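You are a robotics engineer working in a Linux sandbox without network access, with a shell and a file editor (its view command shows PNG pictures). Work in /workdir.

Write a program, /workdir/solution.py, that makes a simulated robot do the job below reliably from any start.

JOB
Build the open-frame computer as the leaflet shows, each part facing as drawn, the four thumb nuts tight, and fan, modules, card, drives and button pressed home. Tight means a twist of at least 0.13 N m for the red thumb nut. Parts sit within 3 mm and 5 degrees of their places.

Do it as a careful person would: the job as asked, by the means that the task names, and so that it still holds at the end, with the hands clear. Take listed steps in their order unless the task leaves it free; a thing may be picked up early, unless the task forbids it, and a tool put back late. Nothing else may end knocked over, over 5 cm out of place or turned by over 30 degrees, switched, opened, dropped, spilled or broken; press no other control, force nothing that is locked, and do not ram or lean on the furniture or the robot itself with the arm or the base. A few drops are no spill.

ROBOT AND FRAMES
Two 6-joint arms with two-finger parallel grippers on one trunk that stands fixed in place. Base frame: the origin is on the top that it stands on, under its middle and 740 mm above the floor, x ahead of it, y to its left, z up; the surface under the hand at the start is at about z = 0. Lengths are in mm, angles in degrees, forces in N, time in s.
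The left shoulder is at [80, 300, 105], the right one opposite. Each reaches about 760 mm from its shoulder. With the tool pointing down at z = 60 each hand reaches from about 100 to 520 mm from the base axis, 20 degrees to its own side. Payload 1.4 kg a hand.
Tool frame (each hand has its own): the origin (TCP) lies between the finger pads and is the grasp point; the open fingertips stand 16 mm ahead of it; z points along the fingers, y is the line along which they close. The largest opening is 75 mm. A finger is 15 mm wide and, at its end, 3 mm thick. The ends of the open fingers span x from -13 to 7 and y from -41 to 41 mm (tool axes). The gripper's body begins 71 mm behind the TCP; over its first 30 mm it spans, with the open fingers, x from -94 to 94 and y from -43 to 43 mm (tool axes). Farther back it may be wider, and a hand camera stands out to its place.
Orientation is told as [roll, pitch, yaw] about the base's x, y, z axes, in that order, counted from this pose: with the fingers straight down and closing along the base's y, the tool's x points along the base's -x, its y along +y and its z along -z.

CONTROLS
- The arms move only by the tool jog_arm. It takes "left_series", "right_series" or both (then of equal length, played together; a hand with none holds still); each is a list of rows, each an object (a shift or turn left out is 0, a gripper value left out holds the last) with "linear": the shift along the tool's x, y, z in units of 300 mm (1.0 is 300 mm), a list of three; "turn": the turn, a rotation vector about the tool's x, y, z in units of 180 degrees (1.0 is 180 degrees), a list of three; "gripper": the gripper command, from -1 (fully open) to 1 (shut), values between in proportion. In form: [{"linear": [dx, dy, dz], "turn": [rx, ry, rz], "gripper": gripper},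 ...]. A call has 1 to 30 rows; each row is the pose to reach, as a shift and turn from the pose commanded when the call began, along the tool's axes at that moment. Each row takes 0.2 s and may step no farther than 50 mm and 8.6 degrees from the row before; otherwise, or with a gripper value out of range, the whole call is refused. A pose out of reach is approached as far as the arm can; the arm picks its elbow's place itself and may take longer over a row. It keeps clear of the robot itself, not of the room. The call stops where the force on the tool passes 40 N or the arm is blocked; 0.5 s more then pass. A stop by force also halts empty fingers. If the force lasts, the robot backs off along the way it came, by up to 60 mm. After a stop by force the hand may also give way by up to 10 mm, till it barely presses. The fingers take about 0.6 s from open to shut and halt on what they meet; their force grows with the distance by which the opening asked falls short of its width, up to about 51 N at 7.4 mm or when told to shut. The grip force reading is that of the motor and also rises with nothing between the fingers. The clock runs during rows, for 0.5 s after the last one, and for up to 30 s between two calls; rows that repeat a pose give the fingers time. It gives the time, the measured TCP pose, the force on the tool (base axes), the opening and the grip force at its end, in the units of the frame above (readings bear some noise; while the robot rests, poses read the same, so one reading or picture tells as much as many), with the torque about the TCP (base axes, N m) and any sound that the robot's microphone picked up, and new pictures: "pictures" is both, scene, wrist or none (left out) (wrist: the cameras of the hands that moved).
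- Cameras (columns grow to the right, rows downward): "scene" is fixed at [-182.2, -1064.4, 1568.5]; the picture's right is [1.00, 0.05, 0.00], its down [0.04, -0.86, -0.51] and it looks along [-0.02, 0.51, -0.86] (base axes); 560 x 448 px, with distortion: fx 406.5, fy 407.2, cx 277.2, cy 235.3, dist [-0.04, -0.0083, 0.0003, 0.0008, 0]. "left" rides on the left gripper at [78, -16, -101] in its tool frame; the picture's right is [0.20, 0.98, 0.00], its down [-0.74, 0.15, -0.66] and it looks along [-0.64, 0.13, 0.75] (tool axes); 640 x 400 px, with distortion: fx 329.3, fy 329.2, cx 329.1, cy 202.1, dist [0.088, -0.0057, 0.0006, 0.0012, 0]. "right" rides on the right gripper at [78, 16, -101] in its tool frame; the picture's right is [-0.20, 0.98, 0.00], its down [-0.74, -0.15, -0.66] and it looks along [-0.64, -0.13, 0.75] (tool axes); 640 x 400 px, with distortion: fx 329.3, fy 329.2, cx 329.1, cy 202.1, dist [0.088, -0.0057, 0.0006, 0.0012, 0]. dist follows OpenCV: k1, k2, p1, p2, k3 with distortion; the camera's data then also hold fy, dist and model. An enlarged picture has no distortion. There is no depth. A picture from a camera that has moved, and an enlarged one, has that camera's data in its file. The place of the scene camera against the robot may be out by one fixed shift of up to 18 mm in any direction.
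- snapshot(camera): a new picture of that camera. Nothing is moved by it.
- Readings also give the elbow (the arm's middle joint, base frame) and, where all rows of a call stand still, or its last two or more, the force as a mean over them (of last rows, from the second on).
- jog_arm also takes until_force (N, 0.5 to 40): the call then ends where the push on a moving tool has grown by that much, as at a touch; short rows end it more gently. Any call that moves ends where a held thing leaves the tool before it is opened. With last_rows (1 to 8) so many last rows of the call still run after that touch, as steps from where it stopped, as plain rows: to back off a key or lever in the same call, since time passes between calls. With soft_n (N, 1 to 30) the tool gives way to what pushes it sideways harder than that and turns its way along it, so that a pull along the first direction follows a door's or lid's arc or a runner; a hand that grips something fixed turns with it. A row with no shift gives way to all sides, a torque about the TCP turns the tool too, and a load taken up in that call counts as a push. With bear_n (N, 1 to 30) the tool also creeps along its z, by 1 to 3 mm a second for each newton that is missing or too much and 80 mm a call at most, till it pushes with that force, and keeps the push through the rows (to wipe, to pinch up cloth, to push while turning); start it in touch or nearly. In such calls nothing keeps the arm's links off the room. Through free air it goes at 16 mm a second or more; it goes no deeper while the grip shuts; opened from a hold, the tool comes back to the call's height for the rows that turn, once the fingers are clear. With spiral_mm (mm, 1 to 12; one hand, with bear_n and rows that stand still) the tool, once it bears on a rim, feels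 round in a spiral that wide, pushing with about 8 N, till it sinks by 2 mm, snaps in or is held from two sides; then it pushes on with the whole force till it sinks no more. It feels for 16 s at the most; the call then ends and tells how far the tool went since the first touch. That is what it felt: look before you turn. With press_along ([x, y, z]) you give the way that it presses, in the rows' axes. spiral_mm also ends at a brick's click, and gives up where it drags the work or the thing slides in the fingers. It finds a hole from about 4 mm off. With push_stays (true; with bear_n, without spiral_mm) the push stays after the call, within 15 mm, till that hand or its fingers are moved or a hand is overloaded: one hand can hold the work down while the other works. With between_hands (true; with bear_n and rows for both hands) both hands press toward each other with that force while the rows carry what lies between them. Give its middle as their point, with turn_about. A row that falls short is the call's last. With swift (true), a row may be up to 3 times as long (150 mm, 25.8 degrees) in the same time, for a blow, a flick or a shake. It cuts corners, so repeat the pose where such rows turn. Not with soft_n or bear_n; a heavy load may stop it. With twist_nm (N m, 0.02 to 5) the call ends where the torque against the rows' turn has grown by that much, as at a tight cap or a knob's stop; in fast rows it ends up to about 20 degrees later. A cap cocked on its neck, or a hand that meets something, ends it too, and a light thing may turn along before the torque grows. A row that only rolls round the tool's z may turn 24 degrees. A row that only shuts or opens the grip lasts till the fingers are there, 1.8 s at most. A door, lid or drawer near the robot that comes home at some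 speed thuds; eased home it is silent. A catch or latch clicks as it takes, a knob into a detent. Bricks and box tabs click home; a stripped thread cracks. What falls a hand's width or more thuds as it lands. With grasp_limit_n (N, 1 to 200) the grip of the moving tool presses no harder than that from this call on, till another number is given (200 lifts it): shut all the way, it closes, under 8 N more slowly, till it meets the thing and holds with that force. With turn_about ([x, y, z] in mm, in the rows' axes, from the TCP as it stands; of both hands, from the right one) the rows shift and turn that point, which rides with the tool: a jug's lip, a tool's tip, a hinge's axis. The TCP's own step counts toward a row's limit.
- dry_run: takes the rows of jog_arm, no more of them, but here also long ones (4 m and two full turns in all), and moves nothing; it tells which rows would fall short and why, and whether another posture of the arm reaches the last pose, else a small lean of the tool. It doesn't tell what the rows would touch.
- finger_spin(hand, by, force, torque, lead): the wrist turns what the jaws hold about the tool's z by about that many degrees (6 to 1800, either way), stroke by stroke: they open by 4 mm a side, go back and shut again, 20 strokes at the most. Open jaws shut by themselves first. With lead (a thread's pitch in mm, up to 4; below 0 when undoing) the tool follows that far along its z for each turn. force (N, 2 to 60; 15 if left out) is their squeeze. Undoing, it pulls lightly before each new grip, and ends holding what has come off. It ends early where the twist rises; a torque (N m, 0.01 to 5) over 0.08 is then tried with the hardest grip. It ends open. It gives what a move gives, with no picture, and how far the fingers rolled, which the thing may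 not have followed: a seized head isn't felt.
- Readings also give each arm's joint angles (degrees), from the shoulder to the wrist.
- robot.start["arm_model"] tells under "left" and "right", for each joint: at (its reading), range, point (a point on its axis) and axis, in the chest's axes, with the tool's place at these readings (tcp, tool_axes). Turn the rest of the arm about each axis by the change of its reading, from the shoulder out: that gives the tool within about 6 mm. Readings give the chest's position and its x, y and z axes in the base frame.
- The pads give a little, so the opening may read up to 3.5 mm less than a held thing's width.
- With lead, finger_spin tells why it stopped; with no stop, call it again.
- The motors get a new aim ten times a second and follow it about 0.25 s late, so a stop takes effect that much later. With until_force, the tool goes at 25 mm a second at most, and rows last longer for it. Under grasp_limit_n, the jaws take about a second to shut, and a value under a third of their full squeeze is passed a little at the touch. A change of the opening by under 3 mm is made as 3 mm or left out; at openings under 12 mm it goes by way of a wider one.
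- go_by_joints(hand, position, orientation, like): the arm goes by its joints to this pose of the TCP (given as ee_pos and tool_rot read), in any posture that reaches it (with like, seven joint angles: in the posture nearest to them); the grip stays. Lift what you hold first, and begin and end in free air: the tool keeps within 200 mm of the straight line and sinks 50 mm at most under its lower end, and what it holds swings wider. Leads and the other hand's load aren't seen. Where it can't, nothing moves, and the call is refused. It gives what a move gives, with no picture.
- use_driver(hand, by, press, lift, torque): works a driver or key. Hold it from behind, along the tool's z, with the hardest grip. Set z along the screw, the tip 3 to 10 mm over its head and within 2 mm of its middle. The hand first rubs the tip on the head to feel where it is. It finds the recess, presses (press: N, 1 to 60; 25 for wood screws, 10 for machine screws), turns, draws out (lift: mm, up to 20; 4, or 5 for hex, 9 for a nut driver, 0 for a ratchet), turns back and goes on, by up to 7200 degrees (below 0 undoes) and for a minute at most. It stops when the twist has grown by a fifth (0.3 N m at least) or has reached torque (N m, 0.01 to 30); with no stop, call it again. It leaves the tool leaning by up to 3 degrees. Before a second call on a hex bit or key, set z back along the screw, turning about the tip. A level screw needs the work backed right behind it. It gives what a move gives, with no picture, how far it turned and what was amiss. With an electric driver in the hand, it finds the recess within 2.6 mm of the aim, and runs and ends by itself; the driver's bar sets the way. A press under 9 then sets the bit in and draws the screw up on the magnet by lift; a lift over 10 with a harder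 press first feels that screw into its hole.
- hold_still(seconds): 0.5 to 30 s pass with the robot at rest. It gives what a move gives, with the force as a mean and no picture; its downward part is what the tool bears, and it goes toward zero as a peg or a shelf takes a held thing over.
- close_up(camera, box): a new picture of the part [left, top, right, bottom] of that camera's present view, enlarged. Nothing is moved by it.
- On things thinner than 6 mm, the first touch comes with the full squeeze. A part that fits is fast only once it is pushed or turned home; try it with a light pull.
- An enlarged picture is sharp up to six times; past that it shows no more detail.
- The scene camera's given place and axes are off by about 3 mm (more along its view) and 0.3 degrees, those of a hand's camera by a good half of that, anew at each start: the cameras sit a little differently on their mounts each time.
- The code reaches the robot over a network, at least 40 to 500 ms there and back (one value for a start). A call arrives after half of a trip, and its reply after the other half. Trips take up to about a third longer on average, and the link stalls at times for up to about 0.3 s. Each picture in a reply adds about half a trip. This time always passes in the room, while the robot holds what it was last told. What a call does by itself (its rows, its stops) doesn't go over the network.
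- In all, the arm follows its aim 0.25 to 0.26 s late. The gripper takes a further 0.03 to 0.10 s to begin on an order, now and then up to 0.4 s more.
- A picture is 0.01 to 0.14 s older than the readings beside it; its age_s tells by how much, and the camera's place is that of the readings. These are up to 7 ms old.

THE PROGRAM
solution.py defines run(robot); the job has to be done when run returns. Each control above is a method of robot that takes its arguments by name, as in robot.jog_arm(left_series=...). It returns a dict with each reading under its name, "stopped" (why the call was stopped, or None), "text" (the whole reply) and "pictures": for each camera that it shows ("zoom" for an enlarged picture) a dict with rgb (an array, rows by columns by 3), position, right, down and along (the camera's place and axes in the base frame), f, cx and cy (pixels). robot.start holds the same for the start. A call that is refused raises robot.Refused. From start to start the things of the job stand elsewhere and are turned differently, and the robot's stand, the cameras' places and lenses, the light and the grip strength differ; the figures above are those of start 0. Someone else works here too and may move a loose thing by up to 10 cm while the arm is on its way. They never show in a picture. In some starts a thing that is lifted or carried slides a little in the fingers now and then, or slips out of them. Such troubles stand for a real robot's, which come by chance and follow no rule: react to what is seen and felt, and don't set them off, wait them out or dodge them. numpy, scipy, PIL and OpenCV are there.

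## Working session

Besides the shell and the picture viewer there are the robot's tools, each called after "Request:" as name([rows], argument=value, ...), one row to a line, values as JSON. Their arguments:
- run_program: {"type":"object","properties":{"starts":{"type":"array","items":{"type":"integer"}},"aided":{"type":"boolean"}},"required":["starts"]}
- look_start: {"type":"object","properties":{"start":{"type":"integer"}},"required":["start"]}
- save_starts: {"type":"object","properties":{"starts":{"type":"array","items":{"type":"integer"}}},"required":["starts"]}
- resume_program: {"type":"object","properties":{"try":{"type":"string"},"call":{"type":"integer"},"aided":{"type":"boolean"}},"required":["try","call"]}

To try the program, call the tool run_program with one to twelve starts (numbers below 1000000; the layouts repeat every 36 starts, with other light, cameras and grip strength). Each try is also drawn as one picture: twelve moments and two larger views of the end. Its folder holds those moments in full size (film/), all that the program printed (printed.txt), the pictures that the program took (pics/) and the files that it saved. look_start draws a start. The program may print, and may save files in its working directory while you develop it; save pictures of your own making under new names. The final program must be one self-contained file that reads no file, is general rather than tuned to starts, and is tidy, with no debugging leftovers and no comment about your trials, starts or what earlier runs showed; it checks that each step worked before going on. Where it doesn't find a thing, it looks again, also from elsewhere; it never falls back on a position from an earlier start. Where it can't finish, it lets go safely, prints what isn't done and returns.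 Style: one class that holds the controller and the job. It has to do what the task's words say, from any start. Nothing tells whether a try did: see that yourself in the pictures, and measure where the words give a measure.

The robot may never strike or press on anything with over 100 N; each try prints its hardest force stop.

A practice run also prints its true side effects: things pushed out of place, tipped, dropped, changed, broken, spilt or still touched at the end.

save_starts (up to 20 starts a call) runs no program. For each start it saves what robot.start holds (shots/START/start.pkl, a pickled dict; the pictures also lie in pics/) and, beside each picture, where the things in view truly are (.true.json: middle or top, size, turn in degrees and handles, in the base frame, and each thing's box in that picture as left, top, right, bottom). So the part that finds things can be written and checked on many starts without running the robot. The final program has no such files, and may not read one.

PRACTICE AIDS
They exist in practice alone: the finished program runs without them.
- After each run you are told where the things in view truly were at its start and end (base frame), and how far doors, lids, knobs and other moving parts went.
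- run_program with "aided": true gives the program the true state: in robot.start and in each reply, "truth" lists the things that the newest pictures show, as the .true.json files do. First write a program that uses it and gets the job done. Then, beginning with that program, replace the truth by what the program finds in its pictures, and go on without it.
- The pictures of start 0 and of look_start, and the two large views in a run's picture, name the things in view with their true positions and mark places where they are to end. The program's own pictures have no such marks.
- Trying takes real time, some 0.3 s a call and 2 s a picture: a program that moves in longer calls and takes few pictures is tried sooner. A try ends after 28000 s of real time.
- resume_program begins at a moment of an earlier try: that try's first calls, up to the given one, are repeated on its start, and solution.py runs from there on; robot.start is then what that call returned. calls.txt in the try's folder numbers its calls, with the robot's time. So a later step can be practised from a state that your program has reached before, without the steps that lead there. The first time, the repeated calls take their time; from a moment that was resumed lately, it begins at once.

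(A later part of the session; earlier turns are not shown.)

```bash
cd /workdir && cat src/c_vision.py src/c_wspot.py
```

```text
# ---------------------------------------------------------------- fitting models to pictures

MODEL_ERROR = .2
OPPONENT = np.array([[1 / 3, 1 / 3, 1 / 3], [1.1, -1.1, 0], [.55, .55, -1.1]])


def camera_pose(picture):
    u, _, v = np.linalg.svd(np.array([picture['right'], picture['down'], picture['along']]).T)
    return pose(u @ v, picture['position'])


def make_view(picture):
    """The picture without lens distortion."""
    rgb, f, centre = picture['rgb'], picture['f'], np.array([picture['cx'], picture['cy']])
    valid = np.ones(rgb.shape[:2], bool)
    if 'dist' in picture:
        height, width = valid.shape
        old = np.array([[f, 0, centre[0]], [0, picture['fy'], centre[1]], [0, 0, 1]])
        f, centre = f * 1.125, centre * 1.125 - [20, 6]
        new = np.array([[f, 0, centre[0]], [0, f, centre[1]], [0, 0, 1]])
        x, y = cv2.initUndistortRectifyMap(old, np.array(picture['dist']), None, new, (width + 40, height + 38), cv2.CV_32FC1)
        valid = (x > 0) & (y > 0) & (x < width - 1) & (y < height - 1)
        rgb = cv2.remap(rgb, x, y, cv2.INTER_CUBIC, borderMode=cv2.BORDER_REPLICATE)
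    valid[:3] = valid[-3:] = valid[:, :3] = valid[:, -3:] = False
    return Record(rgb=rgb, f=f, centre=centre, valid=valid, blurred={})


def project(view, X):
    return view.f * X[..., :2] / np.maximum(X[..., 2:], 1) + view.centre


def rays(view, pixels):
    d = np.c_[(pixels - view.centre) / view.f, np.ones(len(pixels))]
    return d / norm(d)[:, None]


def lookup(image, pixels):
    """The image at these pixels, its border standing for all that lies beyond."""
    index = np.clip(np.rint(pixels), 0, [image.shape[1] - 1, image.shape[0] - 1]).astype(int)
    return image[index[..., 1], index[..., 0]]


def cast(scene, directions, up):
    """Sends rays from the origin into a list of (shape, pose): range, what is hit, its shade and whether that is unsure."""
    n = len(directions)
    ranges, hit, shiny = np.full(n, 1e5), np.full(n, -1), directions @ up > -.25
    shade = np.tile(np.array(COLOURS['wood'], float), (n, 1))
    for number, (model, T) in enumerate(scene):
        middle = apply(T, model.middle)
        along = directions @ middle
        k = np.flatnonzero((middle @ middle - along ** 2 < model.radius ** 2) & (along > -model.radius))
        if not len(k):
            continue
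        slope = (directions[k] @ T[:3, :3]).astype(np.float32) @ model.normals.T
        slope[slope == 0] = 1e-9
        t = (model.offsets + model.normals @ (T[:3, 3] @ T[:3, :3]).astype(np.float32)) / slope
        entering = np.where(slope < 0, t, -1e6)
        near = np.maximum.reduceat(entering, model.first, 1)
        near[(near > np.minimum.reduceat(np.where(slope > 0, t, 1e6), model.first, 1)) | (near < 0)] = 1e6
        closer = near.min(1) < ranges[k]
        k, near = k[closer], near[closer]
        solid = near.argmin(1)
        face = np.where(model.owner == solid[:, None], entering[closer], -1e7).argmax(1)
        light = .6 + .4 * np.clip(model.normals[face] @ (up @ T[:3, :3]), -.5, 1)
        ranges[k], hit[k] = near.min(1), number * 1000 + solid
        shiny[k] = (model.names[solid] == 'steel') | (slope[closer][np.arange(len(k)), face] > -.2)
        shade[k] = model.colours[solid] * light[:, None]
    return ranges, hit, shade, shiny


def visible_edges(view, model, M, others, most):
    """The edge points of the model at M (camera frame) that show, with the step in colour expected across each."""
    E = model.edges
    X, t = apply(M, E[:, :3]), E[:, 3:6] @ M[:3, :3].T
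    k = E[:, 6] != 0
    v = X[k] - t[k] * (X[k] * t[k]).sum(1)[:, None]
    d = norm(v)[:, None] + 1e-6
    sine = np.clip(E[k, 6:7] / d, -.9, .9)
    X[k] += E[k, 6:7] * (np.cross(t[k], v) * np.sqrt(1 - sine ** 2) - sine * v) / d
    u, tangent = project(view, X), t[:, :2] - X[:, :2] * t[:, 2:] / np.maximum(X[:, 2:], 1)
    k = np.flatnonzero((X[:, 2] > 15) & lookup(view.valid, u) & (norm(tangent) > .15))
    k = k[np.linspace(0, len(k) - 1, min(len(k), 3 * most)).astype(int)]
    u, X, n = u[k], X[k], np.c_[-tangent[k, 1], tangent[k, 0]] / norm(tangent[k])[:, None]
    side = n * max(1., view.f / 600)
    ranges, hit, shade, shiny = (a.reshape((3, len(k)) + a.shape[1:])
                                 for a in cast([(model, M)] + others, rays(view, np.r_[u - side, u + side, u]), view.up))
    change = (np.log(shade[1] + 10) - np.log(shade[0] + 10)) @ OPPONENT.T
    g = np.flatnonzero((ranges[2] > norm(X) - .8) & (hit[:2] == E[k, 7]).any(0) & (norm(change) > .12)
                       & ((hit[0] != hit[1]) | model.sharp[E[k, 7].astype(int)]))
    cell = np.floor(u[g] / 3.5) @ [3, 3000] + np.rint(np.abs(n[g, 0]) * 2)
    g = g[np.sort(np.unique(cell, return_index=True)[1])]
    g = g[np.linspace(0, len(g) - 1, min(len(g), most)).astype(int)]
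    X, n = X[g], n[g]
    slope = view.f / X[:, 2:] * np.c_[n, -(n * X[:, :2]).sum(1) / X[:, 2]] @ M[:3, :3]
    return Record(u=u[g], n=n, change=change[g], shiny=shiny[:2].any(0)[g], crease=(hit[0] == hit[1])[g],
                  weight=E[k[g], 8], run=E[k[g], 9], depth=X[:, 2], J=np.c_[slope, np.cross(apply(inv(M), X), slope)])


def edge_candidates(view, e, reach, blur, count):
    """For each edge point, where picture edges cross its normal and how well each looks like the one expected."""
    if blur not in view.blurred:
        view.blurred[blur] = cv2.GaussianBlur(view.rgb.astype(np.float32), (0, 0), blur)
    step = max(.5, .6 * blur)
    offsets = np.arange(-np.ceil(reach / step) - 2, np.ceil(reach / step) + 3) * step
    P = e.u[:, None] + offsets[:, None] * e.n[:, None]
    along = np.c_[-e.n[:, 1], e.n[:, 0]][:, None] * max(1.5, 1.5 * blur)
    profile = sum(cv2.remap(view.blurred[blur], (P + a * along).astype(np.float32), None, cv2.INTER_LINEAR,
                            borderMode=cv2.BORDER_REPLICATE) for a in (-1, 0, 1)) / 3
    slope, offsets = norm(profile[:, 2:] - profile[:, :-2]), offsets[1:-1]
    h = int(np.ceil(1.6 * max(blur, .9) / step))
    logs = np.log(np.pad(profile, ((0, 0), (h, h), (0, 0)), 'edge') + 10) @ OPPONENT.T.astype(np.float32)
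    change = (logs[:, 2 * h:] - logs[:, :-2 * h])[:, 1:-1]
    size, expected, tint = norm(change) + 1e-6, norm(e.change)[:, None], norm(e.change[:, 1:])[:, None] + 1e-6
    cosine = np.einsum('nki,ni->nk', change, e.change) / size / expected
    tinted = np.einsum('nki,ni->nk', change[..., 1:], e.change[:, 1:]) / tint ** 2
    like = np.clip((cosine - .1) / .7, 0, 1)
    like = np.where(tint > .3, np.maximum(like * np.clip(.3 + 4 * tinted, .15, 1), np.clip(tinted / .45, 0, .9)), like)
    unsure = (e.shiny | e.crease)[:, None] | (expected < .45)
    like = np.maximum(like, .6 * unsure)
    faint = np.where(unsure, .08, np.clip(.25 * expected, .1, .3))
    peak = np.zeros(slope.shape, bool)
    peak[:, 1:-1] = (slope[:, 1:-1] > np.maximum(slope[:, :-2], 1.5 * step)) & (slope[:, 1:-1] >= slope[:, 2:])
    quality = like * size ** 2 / (size ** 2 + faint ** 2) * peak * lookup(view.valid, P[:, 1:-1])
    j = np.argsort(-quality * (1 - .3 * np.abs(offsets) / reach), 1)[:, :count]
    i, inner = np.arange(len(j))[:, None], np.clip(j, 1, len(offsets) - 2)
    a, b, c = slope[i, inner - 1], slope[i, inner], slope[i, inner + 1]
    return offsets[j] + step * np.clip(.5 * (a - c) / np.minimum(a - 2 * b + c, -1e-6), -.5, .5), quality[i, j]


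def weighted_slopes(view, e, trust):
    """Turns the edge points' offsets into information about the pose, given that each edge of the model is a little off."""
    runs = e.run == np.unique(e.run)[:, None]
    flaws = runs @ ((MODEL_ERROR * view.f / e.depth) ** 2 + .05) / runs.sum(1)
    shared = runs * trust
    return e.J.T * trust - (shared @ e.J).T / (shared.sum(1) + 1 / flaws) @ shared


def fit(view, model, prior, cov, others, rng):
    """The likeliest pose of the model in the camera frame, the share of its edges found, and the information matrix
    and vector that the view gives about a step from that pose."""
    M, stiffness, fine = prior, inv(cov), float(np.clip(view.f / 900, .7, 1.5))
    for attempt in range(6):
        e = visible_edges(view, model, M, others, 250 if attempt < 1 else 400)
        if len(e.u) < 8:
            return None
        J, away, weight = e.J, between(prior, M), e.weight * min(1., 120 / e.weight.sum())
        doubt = np.sqrt(np.percentile(((J @ cov) * J).sum(1), 85))
        reach = np.clip(2.8 * doubt, 4 * fine, 60 * fine)
        offsets, quality = edge_candidates(view, e, reach, fine if reach < 14 * fine else 2 * fine, 4 if reach < 15 else 7)
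        steps, scales = np.zeros((1, 6)), np.geomspace(1.8 * fine, .7 * fine, 6)
        if doubt > 1.2 * fine:
            scale = max(doubt / 5, 1.2 * fine)
            steps = np.r_[steps, 1.2 * rng.standard_normal((int(min(150 * doubt, 2500)), 6)) @ np.linalg.cholesky(cov).T]
            grid = np.linspace(-reach, reach, 61)[:, None]
            table = (quality[:, None] * np.exp(-.5 * ((grid - offsets[:, None]) / scale) ** 2)).max(2) * weight[:, None]
            table[:, [0, -1]] = 0
            cells = np.clip(np.rint((steps @ J.T + reach) * 30 / reach), 0, 60).astype(int)
            merit = table[np.arange(len(J)), cells].sum(1) - .25 * ((steps + away) @ stiffness * (steps + away)).sum(1)
            steps, scales = steps[np.argsort(-merit)[:10]], np.geomspace(1.3 * scale, max(fine, scale / 3), 8)
        slop = .7 * MODEL_ERROR * view.f / e.depth
        for scale in scales:
            errors, variance = offsets - (steps @ J.T)[..., None], scale ** 2 + slop ** 2
            belief = quality * np.exp(-.5 * errors ** 2 / variance[:, None])
            total = belief.sum(2)
            trust = weight * total / (total + .15) / variance
            info = (J.T * trust[:, None]) @ J
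            pull = (trust * (belief * errors).sum(2) / (total + 1e-9)) @ J - (steps + away) @ stiffness
            steps = steps + np.linalg.solve(info + stiffness, pull[..., None])[..., 0]
        best = (belief.max(2) @ weight - .25 * ((steps + away) @ stiffness * (steps + away)).sum(1)).argmax()
        M, moved = nudge(M, steps[best]), J @ steps[best]
        if len(steps) == 1 and np.abs(moved).max() < 1.5 * fine:
            break
        cov = inv(stiffness + info[best] / (30 if len(steps) > 1 else 5))
    found = (quality * np.exp(-.5 * ((offsets - moved[:, None]) / np.hypot(1.1 * fine, slop)[:, None]) ** 2)).max(1)
    seen = (belief * offsets).sum(2)[best] / (total[best] + 1e-9) - moved
    weighted = weighted_slopes(view, e, trust[best])
    step, score, count = between(prior, M), found @ weight / weight.sum(), e.weight.sum()
    return Record(M=M, step=step, info=weighted @ J, pull=weighted @ seen, score=score, count=count,
                  good=score > .33 + 2 / count and step @ stiffness @ step < 60)


# ---------------------------------------------------------------- spotting parts by their colours

TONES = dict(wood=(-.1, 0, 0, .3, .06, .11), black=(-1.15, -.23, -.46, .33, .09, .13), hole=(-1.3, -.24, -.48, .4, .09, .13),
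             grey=(-.35, -.25, -.48, .33, .05, .08), steel=(-.1, -.23, -.44, .42, .08, .11),
             plate=(.25, -.26, -.5, .3, .05, .07), white=(.3, -.23, -.44, .33, .05, .09), cream=(.4, -.22, -.36, .25, .05, .08),
             pcb=(-.47, -.85, -.46, .33, .22, .1), green=(-.22, -.97, -.24, .25, .2, .09), blue=(-.8, -.78, -1.28, .45, .24, .27),
             purple=(-.2, .1, -.97, .33, .11, .16), red=(-.96, 1.25, .55, .42, .33, .3), orange=(-.09, .37, .66, .33, .11, .25),
             yellow=(.2, -.12, .6, .25, .08, .2), teal=(-.9, -.38, -.58, .36, .18, .15))
OUTLOOKS = np.array([(np.sqrt(1 - z * z) * np.cos(2.4 * k), np.sqrt(1 - z * z) * np.sin(2.4 * k), z)
                     for k, z in enumerate(np.linspace(.2, .995, 48))])
SAMPLES = 120
CHART = np.stack(np.meshgrid(np.arange(0, 900, 5), np.arange(-900, 900, 5), 0), -1)[:, :, 0]
CONVINCING = .27


def pattern(kind, key, places=(EYE,), stand=None, load=()):
    """How parts of a kind may rest: the colour that marks them, their poses over a point of the table, their stand,
    and the shapes and poses of what lies on them."""
    members = [(SHAPES[kind], place) for place in places] + ([(SHAPES[stand], EYE)] if stand else []) + list(load)
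    corners = np.concatenate([apply(place, model.hull) for model, place in members])
    return Record(kind=kind, key=list(TONES).index(key), places=places, stand=stand, members=members, portraits=None,
                  middle=(corners.min(0) + corners.max(0)) / 2, radius=norm(np.ptp(corners, axis=0)) / 2)


DELIVERED = [pattern('frame', 'black', [at(z=PLATE_Z)]), pattern('board', 'pcb', [at(z=21.6)], 'board_stand'),
             pattern('card', 'green', [at(-1.2, 0, 4)], 'card_stand'),
             pattern('drive', 'blue', [at(20, 0, 4), at(-20, 0, 4)], 'drive_stand'),
             pattern('module', 'purple', [at(0, 18.9, 4), at(0, -18.9, 4)], 'module_stand'),
             pattern('sink', 'black'), pattern('fan', 'white'), pattern('chip', 'yellow', [at(z=14)], 'chip_stand'),
             pattern('button', 'green'), pattern('nut', 'red'), pattern('spacer', 'white')]
LEFT_OVER = ([pattern('drive', 'blue', [at(x, 0, 4)], 'drive_stand') for x in (20, -20)]
             + [pattern('module', 'purple', [at(0, y, 4)], 'module_stand') for y in (18.9, -18.9)])


def portraits(sought):
    """For each outlook on a pattern: points on and round it, and the colours that show there."""
    if sought.portraits is None:
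        rng, grid, distance = np.random.default_rng(0), np.linspace(-1.15, 1.15, 64) * sought.radius, 250 + sought.radius
        aims = np.array([(x, y, distance) for y in grid for x in grid])
        aims, rows = aims / norm(aims)[:, None], []
        for outlook in OUTLOOKS:
            camera = pose(Rotation.align_vectors([-outlook], [[0, 0, 1]])[0].as_matrix(), sought.middle + distance * outlook)
            ranges, hit, _, _ = cast([(model, inv(camera) @ place) for model, place in sought.members], aims, camera[2, :3])
            colours = np.array([0 if h < 0 else list(TONES).index(sought.members[h // 1000][0].names[h % 1000]) for h in hit])
            away, nearest = distance_transform_edt(hit.reshape(64, 64) < 0, return_indices=True)
            points = apply(camera, aims * ranges.reshape(64, 64)[tuple(nearest)].reshape(-1, 1))
            useful = ((away == 0) | (away > 1.5) & (away < 6)).ravel()
            chance = useful * np.maximum(np.bincount(colours[useful])[colours], 20) ** -.6
            rows.append(np.c_[points, colours][rng.choice(len(aims), SAMPLES, p=chance / chance.sum())])
        sought.portraits = np.array(rows, np.float32)
    return sought.portraits


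def colour_maps(tones):
    """For each colour and pixel, how well the two agree, from 0 to 1."""
    table = np.array(list(TONES.values()), np.float32)
    return np.array([1 / (1 + (((tones - row[:3]) ** 2 @ row[3:] ** -2) / 6) ** 2) for row in table])


def likeness(view, sought, M):
    """For poses of a pattern in the camera frame: the share of it that lies in view, and how well its colours agree there."""
    eyes = -np.einsum('nij,ni->nj', M[:, :3, :3], M[:, :3, 3]) - sought.middle
    rows, M = portraits(sought)[(eyes @ OUTLOOKS.T).argmax(1)], M.astype(np.float32)
    X, colours = rows[..., :3] @ M[:, :3, :3].transpose(0, 2, 1) + M[:, None, :3, 3], rows[..., 3].astype(int)
    u, v = (np.clip(X[..., axis] * (float(view.f) / np.maximum(X[..., 2], 1)) + float(view.centre[axis] + .5), 0,
                    view.open.shape[1 - axis] - 1).astype(int) for axis in (0, 1))
    shown, cells = view.open[v, u], colours + len(TONES) * np.arange(len(M))[:, None]
    whole, seen, agreed = (np.bincount(cells.ravel(), np.ravel(weights), len(M) * len(TONES)).reshape(len(M), -1)
                           for weights in (np.ones(cells.shape), shown, shown * view.maps[colours, v, u]))
    weights, key = seen + 25 * (np.arange(len(TONES)) == sought.key), sought.key
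    share = np.minimum(seen[:, 1:].sum(1) / whole[:, 1:].sum(1).clip(1), 1.3 * seen[:, key] / whole[:, key].clip(1))
    return share, np.exp((weights * np.log((agreed + .1) / (seen + 1) + .03)).sum(1) / weights.sum(1))


def on_table(points):
    return (points[..., 0] > -20) & (points[..., 0] < 700) & (np.abs(points[..., 1]) < 860)


def spot(view, camera, sought, rng):
    """Poses on the table, best first, at which a pattern would give the colours of the view, with their merits."""
    radius, back, marks = sought.radius, inv(camera), portraits(sought).reshape(-1, 4)
    marks = marks[marks[:, 3] == sought.key, :3]
    _, blobs, stats, _ = cv2.connectedComponentsWithStats((view.unexplained & (view.maps[sought.key] > .5)).astype(np.uint8))
    v, u = np.nonzero((blobs > 0) & (stats[blobs, 4] > 5))
    if not len(u):
        return []
    chance = stats[blobs[v, u], 4] ** (-.3 if radius > 100 else -.7)
    k = rng.choice(len(u), min(4000 if radius > 25 else 1200, 400 + 4 * len(u)), p=chance / chance.sum())
    sight, marks = rays(view, np.c_[u[k], v[k]]) @ camera[:3, :3].T, marks[rng.integers(len(marks), size=len(k))]
    yaws, hits = rng.uniform(0, 2 * np.pi, len(k)), camera[:3, 3] + sight * (marks[:, 2:] - camera[2, 3]) / sight[:, 2:]
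    centres = hits[:, :2] @ [1, 1j] - marks[:, :2] @ [1, 1j] * np.exp(1j * yaws)

    def poses(guesses):
        T = np.tile(EYE, (len(guesses), 1, 1))
        T[:, :3, :3], T[:, :2, 3] = Rotation.from_rotvec(guesses[:, 2:] * [0, 0, 1]).as_matrix(), guesses[:, :2]
        return T

    def merit(guesses):
        share, agreement = likeness(view, sought, back @ poses(guesses))
        return agreement * np.minimum(share / (.45 if radius > 100 else .7), 1) * on_table(guesses[:, :2])

    guesses, best = np.c_[centres.real, centres.imag, yaws], []
    merits = merit(guesses)
    while len(best) < 12 and merits.max() > .2:
        best.append(guesses[merits.argmax()])
        alike = (radius < 25) | (np.cos(guesses[:, 2] - best[-1][2]) > .8)
        merits[alike & (norm(guesses[:, :2] - best[-1][:2]) < .4 * radius + 4)] = 0
    if not best:
        return []
    best = np.array(best)
    for scale in np.geomspace(.14, .012, 9):
        trials = best[:, None] + rng.normal(0, scale, (len(best), 30, 3)) * (np.arange(30) > 0)[:, None] * [radius, radius, 1.3]
        merits = merit(trials.reshape(-1, 3)).reshape(-1, 30)
        best = trials[np.arange(len(best)), merits.argmax(1)]
    return sorted(zip(merits.max(1), poses(best)), key=lambda entry: -entry[0])
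```

```bash
cd /workdir && sed -n 1,280p src/e_ctrl.py
```

```text
OFFSET, GIVE, SAG, BASE, TOOL, DRIFT = (slice(k, k + 6) for k in range(0, 36, 6))
DRIFT_COV = spread(.45, .13)
ARM_COV = block_diag(np.diag(np.r_[1.5, 2, 2.5, 3, 2.5, 4, .06, .03, .03, .05, .04, .04, .01, .3, .5, .8, .5, 1] ** 2),
                     spread([8, 6, 4], [.6, 1, .4]), spread(.8, .3), DRIFT_COV)
TILT = dict(module=(3, .3), card=(.3, 2), drive=(.3, 1))


class Builder:
    """The controller and the job."""

    def __init__(self, robot):
        self.robot, self.reply = robot, robot.start
        self.rng = np.random.default_rng(0)
        self.cov, self.paper = np.zeros((0, 0)), np.zeros(CHART.shape[:2])
        self.things, self.current, self.holds, self.snapped, self.last_seen = [], None, [], False, None
        self.arms = [self.make_arm('left', 1), self.make_arm('right', -1)]

    # ------------------------------------------------------------ readings and estimates

    def make_arm(self, name, side):
        arm = Record(name=name, side=side, home=at(60, 300 * side, 105), errors=np.zeros(36), woods=[],
                     held=None, grip=None, parked=False, synced=False, width=OPEN)
        arm.errors[GIVE] = [-.38, -.07, -.06, -.13, -.15, -.16]
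        arm.states = self.add_states(ARM_COV)
        arm.drift = slice(arm.states.stop - 6, arm.states.stop)
        reading = self.reading(arm)
        arm.read = arm.cmd = posture(arm.home, reading)
        arm.lens = self.reply['pictures'][name]
        arm.mount = arm.told_mount = inv(reading) @ camera_pose(arm.lens)
        return arm

    def add_states(self, cov):
        n = len(self.cov)
        self.cov = np.pad(self.cov, (0, len(cov)))
        self.cov[n:, n:] = cov
        return slice(n, n + len(cov))

    def add_thing(self, kind, T, cov):
        thing = Record(kind=kind, shape=SHAPES[kind], T=T, holder=None, placed=kind == 'frame',
                       origin=T, stand=None, shunned=0., merit=0., states=self.add_states(cov))
        self.things.append(thing)
        return thing

    def restart(self, thing, T, cov, holder=None):
        """Gives a thing a new pose, in the room or in a hand, and forgets what was known of it."""
        self.cov[thing.states] = self.cov[:, thing.states] = 0
        self.cov[thing.states, thing.states] = cov
        thing.T, thing.holder = T, holder

    def forget(self, thing):
        """Gives up the place of a loose thing, and of its twin in the same stand."""
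        self.last_seen = self.where(thing)
        self.things = [other for other in self.things if other.kind != thing.kind or other.placed
                       or norm(other.T[:3, 3] - thing.T[:3, 3]) > (1 if PARTS[thing.kind].stands else 60)]

    def allow_sliding(self):
        """Allows for the frame to have slid a little on the table, with all that is on it."""
        A, frame = np.zeros((len(self.cov), 6)), self.all_of('frame')[0]
        for thing in self.things:
            if thing.placed and thing.holder is None:
                A[thing.states] = adjoint(inv(thing.T) @ frame.T)
        self.cov += A @ spread([.6, .6, 0], [0, 0, .2]) @ A.T

    def all_of(self, kind):
        return [thing for thing in self.things if thing.kind == kind]

    def reading(self, arm):
        return at(*self.reply[arm.name + '_ee_pos'], *self.reply[arm.name + '_tool_rot'][::-1]) @ DOWN

    def call(self, control, **arguments):
        try:
            self.reply = getattr(self.robot, control)(**arguments)
        except self.robot.Refused as refusal:
            for arm in self.arms:
                if arm.name + '_series' in arguments or arguments.get('hand') == arm.name:
                    arm.cmd, arm.synced = arm.read, False
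            raise RuntimeError(f'the robot refuses: {refusal}') from None
        self.snapped |= 'snap' in str(self.reply.get('heard'))
        for arm in self.arms:
            arm.width = self.reply[arm.name + '_gripper_width']
            self.note_reading(arm, self.reading(arm))
            if arm.name + '_series' in arguments and (self.reply['stopped'] or 'out of reach' in self.reply['text']):
                arm.cmd, arm.synced = arm.read, False
                self.cov[arm.drift, arm.drift] += 2 * DRIFT_COV
        for arm in self.arms:
            if arm.held is not None and arm.width < .6 * PARTS[arm.held.kind].widths[arm.grip] - 1:
                self.lose(arm)
        return self.reply

    def lose(self, arm):
        thing, arm.held = arm.held, None
        self.restart(thing, self.where(thing), spread(2, 2))
        if not thing.placed:
            self.forget(thing)
        raise RuntimeError('it slipped out of the fingers')

    def note_reading(self, arm, reading):
        """The part of an arm's error that no parameter explains is forgotten as the arm moves on."""
        read = posture(arm.home, reading)
        keep = np.exp(-np.abs(read - arm.read).sum() / 40)
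        self.cov[arm.drift] *= keep
        self.cov[:, arm.drift] *= keep
        self.cov[arm.drift, arm.drift] += (1 - keep ** 2) * DRIFT_COV
        arm.errors[DRIFT] *= keep
        arm.read = read

    def lever(self, arm, q):
        """How hard the hand's weight pulls on each joint."""
        frames = chain(arm.home, q)
        return jacobian(frames, pose(p=apply(frames[6], (-35, 0, -110))))[2] / DEG / 300

    def joints(self, arm):
        x = arm.errors
        return arm.read + x[OFFSET] + x[GIVE] * (arm.cmd - arm.read) + x[SAG] * self.lever(arm, arm.read)

    def frames(self, arm, q):
        frames = chain(nudge(arm.home, arm.errors[BASE]), q)
        frames[..., 6, :, :] = frames[..., 6, :, :] @ nudge(EYE, arm.errors[TOOL] + arm.errors[DRIFT])
        return frames

    def tool(self, arm):
        return self.frames(arm, self.joints(arm))[6]

    def solve(self, arm, tool):
        return posture(nudge(arm.home, arm.errors[BASE]), tool @ inv(nudge(EYE, arm.errors[TOOL] + arm.errors[DRIFT])))

    def where(self, thing):
        return thing.T if thing.holder is None else self.tool(thing.holder) @ thing.T

    def sensitivity(self, arm, T):
        """How a frame that rides on the arm's tool depends on all the states."""
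        H = np.zeros((6, len(self.cov)))
        if arm is not None:
            frames = self.frames(arm, self.joints(arm))
            J, tool = jacobian(frames, T), adjoint(inv(T) @ frames[6])
            H[:, arm.states] = np.c_[J, J * (arm.cmd - arm.read), J * self.lever(arm, arm.read),
                                     adjoint(inv(T) @ arm.home), tool, tool]
        return H

    def correct(self, H, info, pull):
        """The Kalman update for a measurement given by its information matrix and vector."""
        gain = self.cov @ H.T @ inv(np.eye(len(H)) + info @ H @ self.cov @ H.T)
        change = gain @ pull
        self.cov -= gain @ info @ H @ self.cov
        self.cov = (self.cov + self.cov.T) / 2
        for arm in self.arms:
            arm.errors += change[arm.states]
        for thing in self.things:
            thing.T = nudge(thing.T, change[thing.states])

    # ------------------------------------------------------------ looking

    def take(self, arm, point=None, size=60.):
        """A picture from the arm's camera; with a point, an enlarged one that is so many mm wide there."""
        if point is None:
            picture = self.robot.snapshot(camera=arm.name)['pictures'][arm.name]
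        else:
            wide, X = arm.lens, apply(inv(self.camera(arm)), point)
            whole = np.array(wide['rgb'].shape[1::-1])
            half = whole / 2 * np.clip(wide['f'] * size / max(X[2], 1) / whole[0], 1 / 6, 1)
            slope = X[:2] / max(X[2], 1)
            middle = np.clip(wide['f'] * slope * (1 + wide['dist'][0] * slope @ slope) + [wide['cx'], wide['cy']],
                             half, whole - half)
            picture = self.robot.close_up(camera=arm.name, box=np.r_[middle - half, middle + half].tolist())['pictures']['zoom']
        self.note_reading(arm, camera_pose(picture) @ inv(arm.told_mount))
        view = make_view(picture)
        view.arm, view.grippers = arm, [gripper_shape(each.width) for each in self.arms]
        view.up = self.camera(arm)[2, :3]
        return view

    def scene(self, view, without=None):
        """All that is known, in the frame of the view's camera."""
        seen = inv(self.camera(view.arm))
        return ([(gripper, seen @ self.tool(arm)) for gripper, arm in zip(view.grippers, self.arms)]
                + [(thing.shape, seen @ self.where(thing)) for thing in self.things if thing is not without])

    def camera(self, arm):
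        return self.tool(arm) @ arm.mount

    def expect(self, arm, thing):
        """Where the arm's camera should see a thing, and how that depends on all the states."""
        W = self.where(thing)
        H = self.sensitivity(thing.holder, W) - self.sensitivity(arm, W)
        H[:, thing.states] += np.eye(6)
        return inv(self.camera(arm)) @ W, H

    def upset(self, thing=None, arm=None):
        """The covariance, over all states, of a sudden shift of a thing and of a fault in what is known of an arm."""
        cov = np.zeros(self.cov.shape)
        if thing is not None and thing.holder is None:
            cov[thing.states, thing.states] = spread([3, 3, 2], [3, 3, 5]) * min(1, 60 / thing.shape.radius)
        elif thing is not None:
            A = adjoint(inv(thing.T) @ at(z=PAD))
            cov[thing.states, thing.states] = A @ spread([3, .3, 3], [1, 6, 1.5]) @ A.T
        if arm is not None:
            cov[arm.states, arm.states] = .08 * ARM_COV
        return cov

    def learn(self, view, thing, found):
        """Updates all states with a fit."""
        prior, H = self.expect(view.arm, thing)
        eye = apply(inv(found.M), (0, 0, 0))
        ray = np.r_[eye * (norm(eye) * .2 / view.f + .25) / thing.shape.radius, 0, 0, 0]
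        soften = inv(np.eye(6) + found.info @ (spread(.1, 7 / thing.shape.radius) + np.outer(ray, ray)))
        self.correct(H, soften @ found.info, soften @ (found.pull + found.info @ between(prior, found.M)))

    def measure(self, view, thing, upsets=()):
        """Fits a thing to a view, and learns from it if the fit is good. Returns the fit, or None if too little shows.
        upsets: covariances to allow for in turn, each with the score under which it is tried and the one it must reach."""
        (prior, H), others = self.expect(view.arm, thing), self.scene(view, thing)
        cov, allowed = H @ self.cov @ H.T + spread(.2, .1), 0
        found = fit(view, thing.shape, prior, cov, others, self.rng)
        if found is None or found.count < 20:
            return None
        for upset, poor, ample in upsets:
            score = found.score * found.good
            other = fit(view, thing.shape, prior, cov + H @ upset @ H.T, others, self.rng) if score < poor else None
            if other is not None and other.good and other.score > max(score + .08, ample) and other.count > .7 * found.count:
                found, allowed = other, upset
        if found.good:
            self.cov += allowed
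            self.learn(view, thing, found)
        return found

    def look(self, arm, things, point=None, size=60., subject=None):
        """Measures things in a new picture and returns the kinds that are clearly made out. The subject may have shifted.
        In a wide picture the first large thing also puts the arm's calibration to the test."""
        view, seen, untested = self.take(arm, point, size), set(), point is None
        for thing in things:
            upsets = [(self.upset(None, arm), .65, .4)] if untested and thing.holder is None else []
            if thing is subject and thing.holder is self.partner(arm):
                upset = self.upset(thing) + self.upset(None, thing.holder) / 4
                upsets = [(upset, .45, .55)] if PARTS[thing.kind].round else [(upset, .55, .45), (9 * upset, .45, .55)]
            elif thing is subject:
                upsets = [(self.upset(thing), .65, .4), (9 * self.upset(thing), .45, .55)]
            found = self.measure(view, thing, upsets)
            untested &= found is None or found.count < 100
            if found is not None and found.good and found.score > .43:
                seen.add(thing.kind)
        return seen

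    def calibrate_mount(self, arm):
        """Finds where the camera sits from the outline of the open fingers."""
        view = self.take(arm, apply(self.tool(arm), (0, 0, -4)), 115)
        found = fit(view, gripper_shape(arm.width, 1.), inv(arm.mount), spread(2, .1), [], self.rng)
        if found is not None and found.score > .4:
            arm.mount = inv(found.M)
        return found is not None and found.score > .4

    # ------------------------------------------------------------ room to move

    def slack(self, arm, q):
        """Degrees left to the nearest joint limit."""
        both = np.stack([q, q - arm.errors[OFFSET]])
        return np.nan_to_num(np.minimum(both - LOW, HIGH - both).min((0, -1)), nan=-99)

    def balls(self, arm, q, width, load=None):
        """Balls that fill the arm, its hand and a load (shape, pose in the hand) for each posture, their radii, and
        the gap that is left before the robot holds that hand off its upper arm or chest, or the wrist passes over its base."""
        q, hand = np.reshape(q, (-1, 6)), hand_balls(width, arm.side)
        if load is not None:
            hand = np.r_[hand, np.insert(apply(load[1], load[0].hull), 3, 0, 1)]
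        frames, told = self.frames(arm, q), chain(EYE, q - arm.errors[OFFSET])
        links = np.stack([(frames[:, link] @ np.r_[p, 1.])[:, :3] for link, p, _ in ARM_BALLS], 1)
        X = apply(inv(told[:, 1]) @ told[:, 6], hand[:, :3])
        flange = apply(arm.home @ told[:, 6], [(-44, 0, -90), (-44, 0, -128)])
        own = np.min([(norm(X - np.clip(X, 0, [0, 0, 264])) - hand[:, 3]).min(1) - 52,
                      norm(flange - np.clip(flange, [-20, 0, 0], [-20, 0, 165])).min(1) - 100,
                      (inv(told[:, 0]) @ told[:, 4])[:, 0, 3] / 2 - 30], 0)
        return np.concatenate([links, apply(frames[:, 6], hand[:, :3])], 1), np.r_[[r for _, _, r in ARM_BALLS], hand[:, 3]], own

    def obstacles(self, arm, moved=(), other=None, parked=False):
        """Boxes round all that the arm must not touch. moved: pairs of a thing and another pose for it, or None;
        other: another posture and opening for the other arm."""
        poses = [[at(z=-50), at(-12, 0, 20), at(-12, 0, 50), at(-12, 0, 450)]]
        halves = [[(2000, 2000, 50), (52, 52, 20), (46, 46, 50), (30, 30, 400)]]
        for each in self.arms:
            poses.append([each.home @ at(z=-70), each.home @ at(z=-100)])
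            halves.append([(38, 38, 35), (38, 102, 12)])
        for thing in self.things:
```

```bash
cd /workdir && sed -n 281,540p src/e_ctrl.py
```

```text
            T = next((T for one, T in moved if one is thing), None if thing.holder is arm else self.where(thing))
            if T is not None:
                poses.append(T @ thing.shape.box_poses)
                halves.append(thing.shape.box_halves)
        partner = self.partner(arm)
        centres, radii, _ = self.balls(partner, *(other or ((self.parking(partner), 0) if parked else
                                                           (self.joints(partner), partner.width))))
        back = inv(np.concatenate(poses))
        return Record(turns=back[:, :3, :3].transpose(0, 2, 1), shifts=back[:, :3, 3], halves=np.concatenate(halves),
                      centres=centres[0], radii=radii)

    def partner(self, arm):
        return self.arms[arm is self.arms[0]]

    def clearance(self, arm, q, width, room, load=None, wary=False):
        """The narrowest gap between the arm and the obstacles, up to 30 mm, for each posture. If wary, the thick
        parts of the arm count as thicker still."""
        centres, radii, own = self.balls(arm, q, width, load)
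        radii, n = radii + wary * np.clip(.5 * radii - .7, 0, 8), len(ARM_BALLS)
        return np.minimum(2 * own, [min(gap(room, points[2:n], radii[2:n]), gap(room, points[n:], radii[n:])) for points in centres])

    def load(self, arm):
        return None if arm.held is None else (arm.held.shape, arm.held.T)

    def route(self, arm, goal, width, roundabout):
        """Postures that lead to the goal with room to spare, or None."""
        start, room, load = self.joints(arm), self.obstacles(arm), self.load(arm)
        ends = self.frames(arm, np.array([start, goal]))[:, 6, :3, 3]
        tight = self.clearance(arm, [start, goal], width, room, load)

        def free(a, b, margin):
            q = np.linspace(a, b, int(np.abs((b - a) * [8, 8, 6, 4.5, 3.5, 2]).sum() / 14) + 2)
            away = cdist(self.frames(arm, q)[:, 6, :3, 3], ends)
            need = np.minimum((np.minimum(tight * .7, tight - 1.5) + .25 * away).min(1), margin)
            order = self.rng.permutation(len(q))
            return all((self.clearance(arm, q[k], width, room, load) >= need[k]).all()
                       for k in np.array_split(order, len(q) // 6 + 1))

        def raised(q):
            T = self.frames(arm, q)[6]
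            lifted = self.solve(arm, at(z=self.rng.uniform(20, 110)) @ T)
            if self.rng.random() < .5 or self.slack(arm, lifted) < 2:
                lifted = q + self.rng.uniform([-8, -35, -20, -30, -8, -15], [8, 0, 25, 10, 8, 15]) * self.rng.uniform(.2, 1.3)
            return np.clip(lifted, LOW + 8, HIGH - 8)

        for margin in (22, 14, 8) if tight[1] > -2 else ():
            if not roundabout and free(start, goal, margin):
                return [goal]
            trees = [[[start]], [[goal]]]
            for attempt in range(70):
                grow, far = trees[attempt % 2], trees[1 - attempt % 2]
                branch = grow[self.rng.integers(len(grow)) if attempt > 12 else 0]
                q = raised(branch[-1] + (far[0][0] - branch[-1]) * self.rng.choice([0, 0, .5 * self.rng.random()]))
                if free(branch[-1], q, margin):
                    grow.append(branch + [q])
                    for twig in sorted(far, key=lambda twig: norm(twig[-1] - q))[:3]:
                        if free(q, twig[-1], margin):
                            path = grow[-1] + twig[::-1]
                            return (path[::-1] if attempt % 2 else path)[1:]
        return None

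    # ------------------------------------------------------------ moving

    def series(self, arm, commands):
        steps = [between(chain(arm.home, arm.cmd)[6], T) for T in chain(arm.home, commands)[:, 6]]
        return {arm.name + '_series': [dict(linear=(s[:3] / 300).tolist(), turn=(s[3:] / np.pi).tolist()) for s in steps]}

    def permits(self, arm, postures):
        """Whether the robot, which keeps well clear of itself, would let the arm go through these postures."""
        knots = [self.joints(arm), *postures]
        path = np.concatenate([np.linspace(a, b, 30 // len(postures) + 1)[1:] for a, b in zip(knots, knots[1:])])
        try:
            return 'would meet' not in self.robot.dry_run(**self.series(arm, [self.command(arm, q, 0) for q in path]))['text']
        except self.robot.Refused:
            return True

    def drive(self, arm, commands, **options):
        """Sends joint commands as rows. Returns whether all of them ran."""
        arm.parked, dense, last = False, [], arm.cmd
        for q in commands:
            step = between(*chain(arm.home, [last, q])[:, 6])
            rows = max(norm(step[:3]) / 45, norm(step[3:]) / DEG / 7.5) / (3 if options.get('swift') else 1)
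            dense += list(np.linspace(last, q, int(rows) + 2)[1:])
            last = q
        for k in range(0, len(dense), 30):
            series, arm.cmd = self.series(arm, dense[k:k + 30]), dense[k:k + 30][-1]
            self.call('jog_arm', **series, **options)
            if arm.cmd is arm.read:
                return False
        return True

    def go_to(self, arm, command):
        """Lets the robot take the arm to a posture, without regard to the room."""
        T = chain(arm.home, command)[6]
        angles = Rotation.from_matrix((T @ DOWN)[:3, :3]).as_euler('xyz', degrees=True)
        arm.cmd = command
        self.call('go_by_joints', hand=arm.name, position=T[:3, 3].tolist(), orientation=angles.tolist())
        arm.synced = True

    def sync(self, arm):
        """Makes the commanded pose known again; if the robot refuses that here, the shoulder is raised a little first."""
        for attempt in range(4):
            try:
                return self.go_to(arm, np.clip(arm.cmd, LOW + attempt, HIGH - attempt))
            except RuntimeError:
                need(attempt < 3, 'the arm is stuck')
                self.drive(arm, [np.clip(arm.cmd - [0, 3, 0, 1, 0, 0], LOW, HIGH)])
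                arm.cmd = arm.read

    def set_fingers(self, arm, width, **options):
        value = float(np.clip(1 - 2 * width / OPEN, -1, 1))
        self.call('jog_arm', **{arm.name + '_series': [dict(gripper=value)]}, **options)

    def friction(self, arm, q):
        """How far the command leads each joint when it moves down (first row) and up."""
        return FRICTION + FRICTION_BY_LOAD * np.abs(self.lever(arm, q))

    def burden(self, arm, q):
        """How far the command leads each joint to bear what is held."""
        if arm.held is None:
            return 0
        centre = apply(self.frames(arm, q)[6] @ arm.held.T, arm.held.shape.middle)
        return -PARTS[arm.held.kind].weight * self.thrust(arm, q, centre)

    def thrust(self, arm, q, point, force=(0, 0, -1)):
        """How far the command leads each joint to push with a force at a point of the room."""
        return np.array(force) @ jacobian(self.frames(arm, q), pose(p=point))[:3] / DEG / STIFFNESS

    def command(self, arm, q, direction, extra=0.):
        """The command that drags each joint up (1) or down (-1) to this posture, or lets it rest there (0)."""
        x, friction = arm.errors, self.friction(arm, q)
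        lead = friction.mean(0) + direction * (np.ptp(friction, axis=0) / 2 + extra) + self.burden(arm, q)
        return np.clip(q - x[OFFSET] - x[SAG] * self.lever(arm, q) + (1 - x[GIVE]) * lead, LOW, HIGH)

    def follow(self, arm, postures, speed=28., rest=2):
        """Goes through postures at up to so many mm a row, slowly at both ends."""
        knots = np.array([self.joints(arm)] + list(postures))
        fine = np.concatenate([np.linspace(a, b, 12, endpoint=False) for a, b in zip(knots, knots[1:])] + [knots[-1:]])
        tools = chain(arm.home, fine)[:, 6]
        strides = np.maximum(norm(np.diff(tools[:, :3, 3], axis=0)), 3.5 * norm(np.diff(tools[:, :3, :3], axis=0).reshape(-1, 9)) / DEG)
        along, marks = np.r_[0, np.cumsum(strides + 1e-6)], [0.]
        while marks[-1] < along[-1]:
            marks.append(marks[-1] + min(speed, 6 + .7 * marks[-1], 2.5 + .4 * (along[-1] - marks[-1])))
        path = np.stack([np.interp(marks[1:], along, column) for column in fine.T], 1)
        q, direction, commands = knots[0], np.zeros(6), []
        for goal in path:
            going = np.abs(goal - q) > .08
            q, direction = np.where(going, goal, q), np.where(going, np.sign(goal - q), direction)
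            commands.append(self.command(arm, q, direction))
        return self.drive(arm, commands + commands[-1:] * rest + [self.command(arm, q, 0)] * (rest > 0))

    def slide(self, arm, goal, speed=8., rest=2):
        """Takes the tool straight to a pose."""
        T = self.tool(arm)
        step = between(T, goal)
        q = self.solve(arm, np.array([nudge(T, step * u) for u in np.linspace(0, 1, int(norm(step[:3]) / 8) + 2)[1:]]))
        q = q[np.cumprod(self.slack(arm, q) > -3) > 0]
        return len(q) > 0 and self.follow(arm, q, speed, rest)

    def travel(self, arm, goal, width=None, beyond=()):
        """Takes the arm to a posture by a free way, provided that it can go on from there to the postures beyond."""
        self.sync(arm)
        for attempt in range(4):
            path = self.route(arm, goal, max(arm.width, width or 0), attempt > 0)
            if path is None:
                break
            if self.permits(arm, [*path, *beyond]):
                return self.follow(arm, path)
        return False

    def settle(self, arm, T, goal, allowed, dip=False, tries=6):
        """Small moves of the surest joints till the frame T on the tool is at the goal, to within what is allowed
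        along and about its axes (mm, degrees); with dip, till a dip would take it there. Returns the moves made."""
        allowed, extra = np.array(allowed) * [1, 1, 1, DEG, DEG, DEG], np.zeros(6)
        subsets = np.array(list(itertools.product((0, 1), repeat=6)))
        for attempt in range(tries):
            q = self.joints(arm)
            frames = self.frames(arm, q)
            error, J = between(frames[6] @ T, goal) / allowed, jacobian(frames, frames[6] @ T) / allowed[:, None]
            if dip:
                error, J = error - J[:, 1] * error[2] / J[2, 1], J - np.outer(J[:, 1], J[2] / J[2, 1])
            J = J * subsets[:, None]
            moves = np.linalg.solve(J.transpose(0, 2, 1) @ J + .1 * np.eye(6), (error @ J)[..., None])
            costs = (((J @ moves)[..., 0] - error) ** 2).sum(1) + ((J * SCATTER) ** 2).sum((1, 2)) * .4
            if np.abs(error).max() < 1 or costs.argmin() == 0:
                return attempt
            move = moves[costs.argmin(), :, 0]
            direction = np.sign(move) * (np.abs(move) > .02)
            if not self.drive(arm, [self.command(arm, q + move, direction, extra)] * 3 + [self.command(arm, q + move, 0)]):
                break
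            if norm(self.reply[arm.name + '_force']) > 12:
                break
            extra = np.clip(extra + .5 * direction * (q + move - self.joints(arm)), -.2, .6)
        return tries

    def dip(self, arm, T, depth):
        """Lowers the frame T on the tool by the shoulder alone, which keeps it from straying."""
        q, shoulder = self.joints(arm), np.eye(6)[1]
        frames = self.frames(arm, q)
        angle = -depth / jacobian(frames, frames[6] @ T)[2, 1]
        steps = np.r_[np.linspace(0, angle, int(abs(depth) / 2.5) + 2), angle]
        return self.drive(arm, [self.command(arm, q + step * shoulder, shoulder * np.sign(angle)) for step in steps])

    def insight(self, arm, tool, thing):
        """The information about a held thing that a close view would give with the arm's tool at this pose."""
        camera, holder = tool @ arm.mount, thing.holder
        M = inv(camera) @ self.where(thing)
        f = np.clip(320 * M[2, 3] / (thing.shape.radius + 15), 330, 1950)
        view = Record(f=f, centre=[320, 200] - f * M[:2, 3] / max(M[2, 3], 1), up=camera[2, :3],
                      valid=np.pad(np.ones((400, 640), bool), 1))
        others = [(gripper_shape(arm.width), tool), (gripper_shape(holder.width), self.tool(holder))]
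        others += [(one.shape, one.T) for one in self.things if one.placed]
        e = visible_edges(view, thing.shape, M, [(model, inv(camera) @ T) for model, T in others], 100)
        return weighted_slopes(view, e, e.weight / 2 * np.clip(norm(e.change) ** 2, .05, 1)) @ e.J

    def vantages(self, arm, point):
        """Random postures in which the camera has a point in view beside the fingers, its distances and lines of sight."""
        bearing = np.arctan2(*(point - arm.home[:3, 3])[1::-1]) / DEG
        q = self.rng.uniform([bearing - 60, -50, -40, -70, -60, -100], [bearing + 60, 50, 60, 75, 60, 100], (12000, 6))
        cameras = self.frames(arm, q)[:, 6] @ arm.mount
        distance = norm(point - cameras[:, :3, 3])
        sight = (point - cameras[:, :3, 3]) / distance[:, None]
        x, y, z = np.einsum('ni,nij->jn', sight, cameras[:, :3, :3])
        usable = (self.slack(arm, q) > 6) & (np.abs(x) < .5) & (z > 0) & (y > -.42) & (y < .6 * np.abs(x) - .25) & (sight[:, 2] < -.22)
        return q[usable], distance[usable], sight[usable]

    def watch(self, arm, point, thing, allowed):
        """Puts the arm's camera where it best sees what the other arm holds over a point, if it can."""
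        other, room = self.partner(arm), self.obstacles(arm, [(thing, None)])
        q, distance, sight = self.vantages(arm, point)
        tools, first = self.frames(arm, q)[:, 6], point - self.camera(other)[:3, 3]
        usable = (norm(tools[:, :2, 3] - point[:2]) > 170) & (tools[:, 2, 3] > 70)
        costs = distance / 150 + sight[:, 2] ** 2 + norm(q - self.joints(arm)) / 300
        aslant = 3 * (sight @ first / norm(first)) ** 2 + 2 * (sight[:, :2] @ first[:2] / norm(first[:2])) ** 2
        known, options = self.insight(other, self.tool(other), thing) + inv(spread(3, 3)), []
        for k in sorted(np.flatnonzero(usable), key=lambda k: costs[k] + aslant[k] * (1, .2)[k % 2] + .5 * (1 - k % 2)):
            if len(options) < 36 and self.clearance(arm, q[k], arm.width, room)[0] > 28:
                line = point - sight[k] * np.geomspace(7, distance[k], 50)[:, None]
                hidden = np.clip(3 - gap(room, line, .08 * norm(line - point)), 0, 8)
                doubt = np.sqrt(np.diag(inv(known + self.insight(arm, tools[k], thing))) / np.diag(allowed))
                options.append((costs[k] + aslant[k] / 3 + hidden / 2 + 2 * norm(doubt), k))
        return any(self.travel(arm, q[k]) for _, k in sorted(options)[:2])

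    def parking(self, arm):
        return np.array([45. * arm.side, -14, 0, 80, 0, 0])

    def park(self, arm):
        if not arm.parked:
            if not self.travel(arm, self.parking(arm)) and self.tool(arm)[2, 3] > 170:
                self.go_to(arm, self.parking(arm))
            arm.parked = norm(self.joints(arm) - self.parking(arm)) < 20
        if arm.held is None and arm.width > 3:
            self.set_fingers(arm, 0)
```

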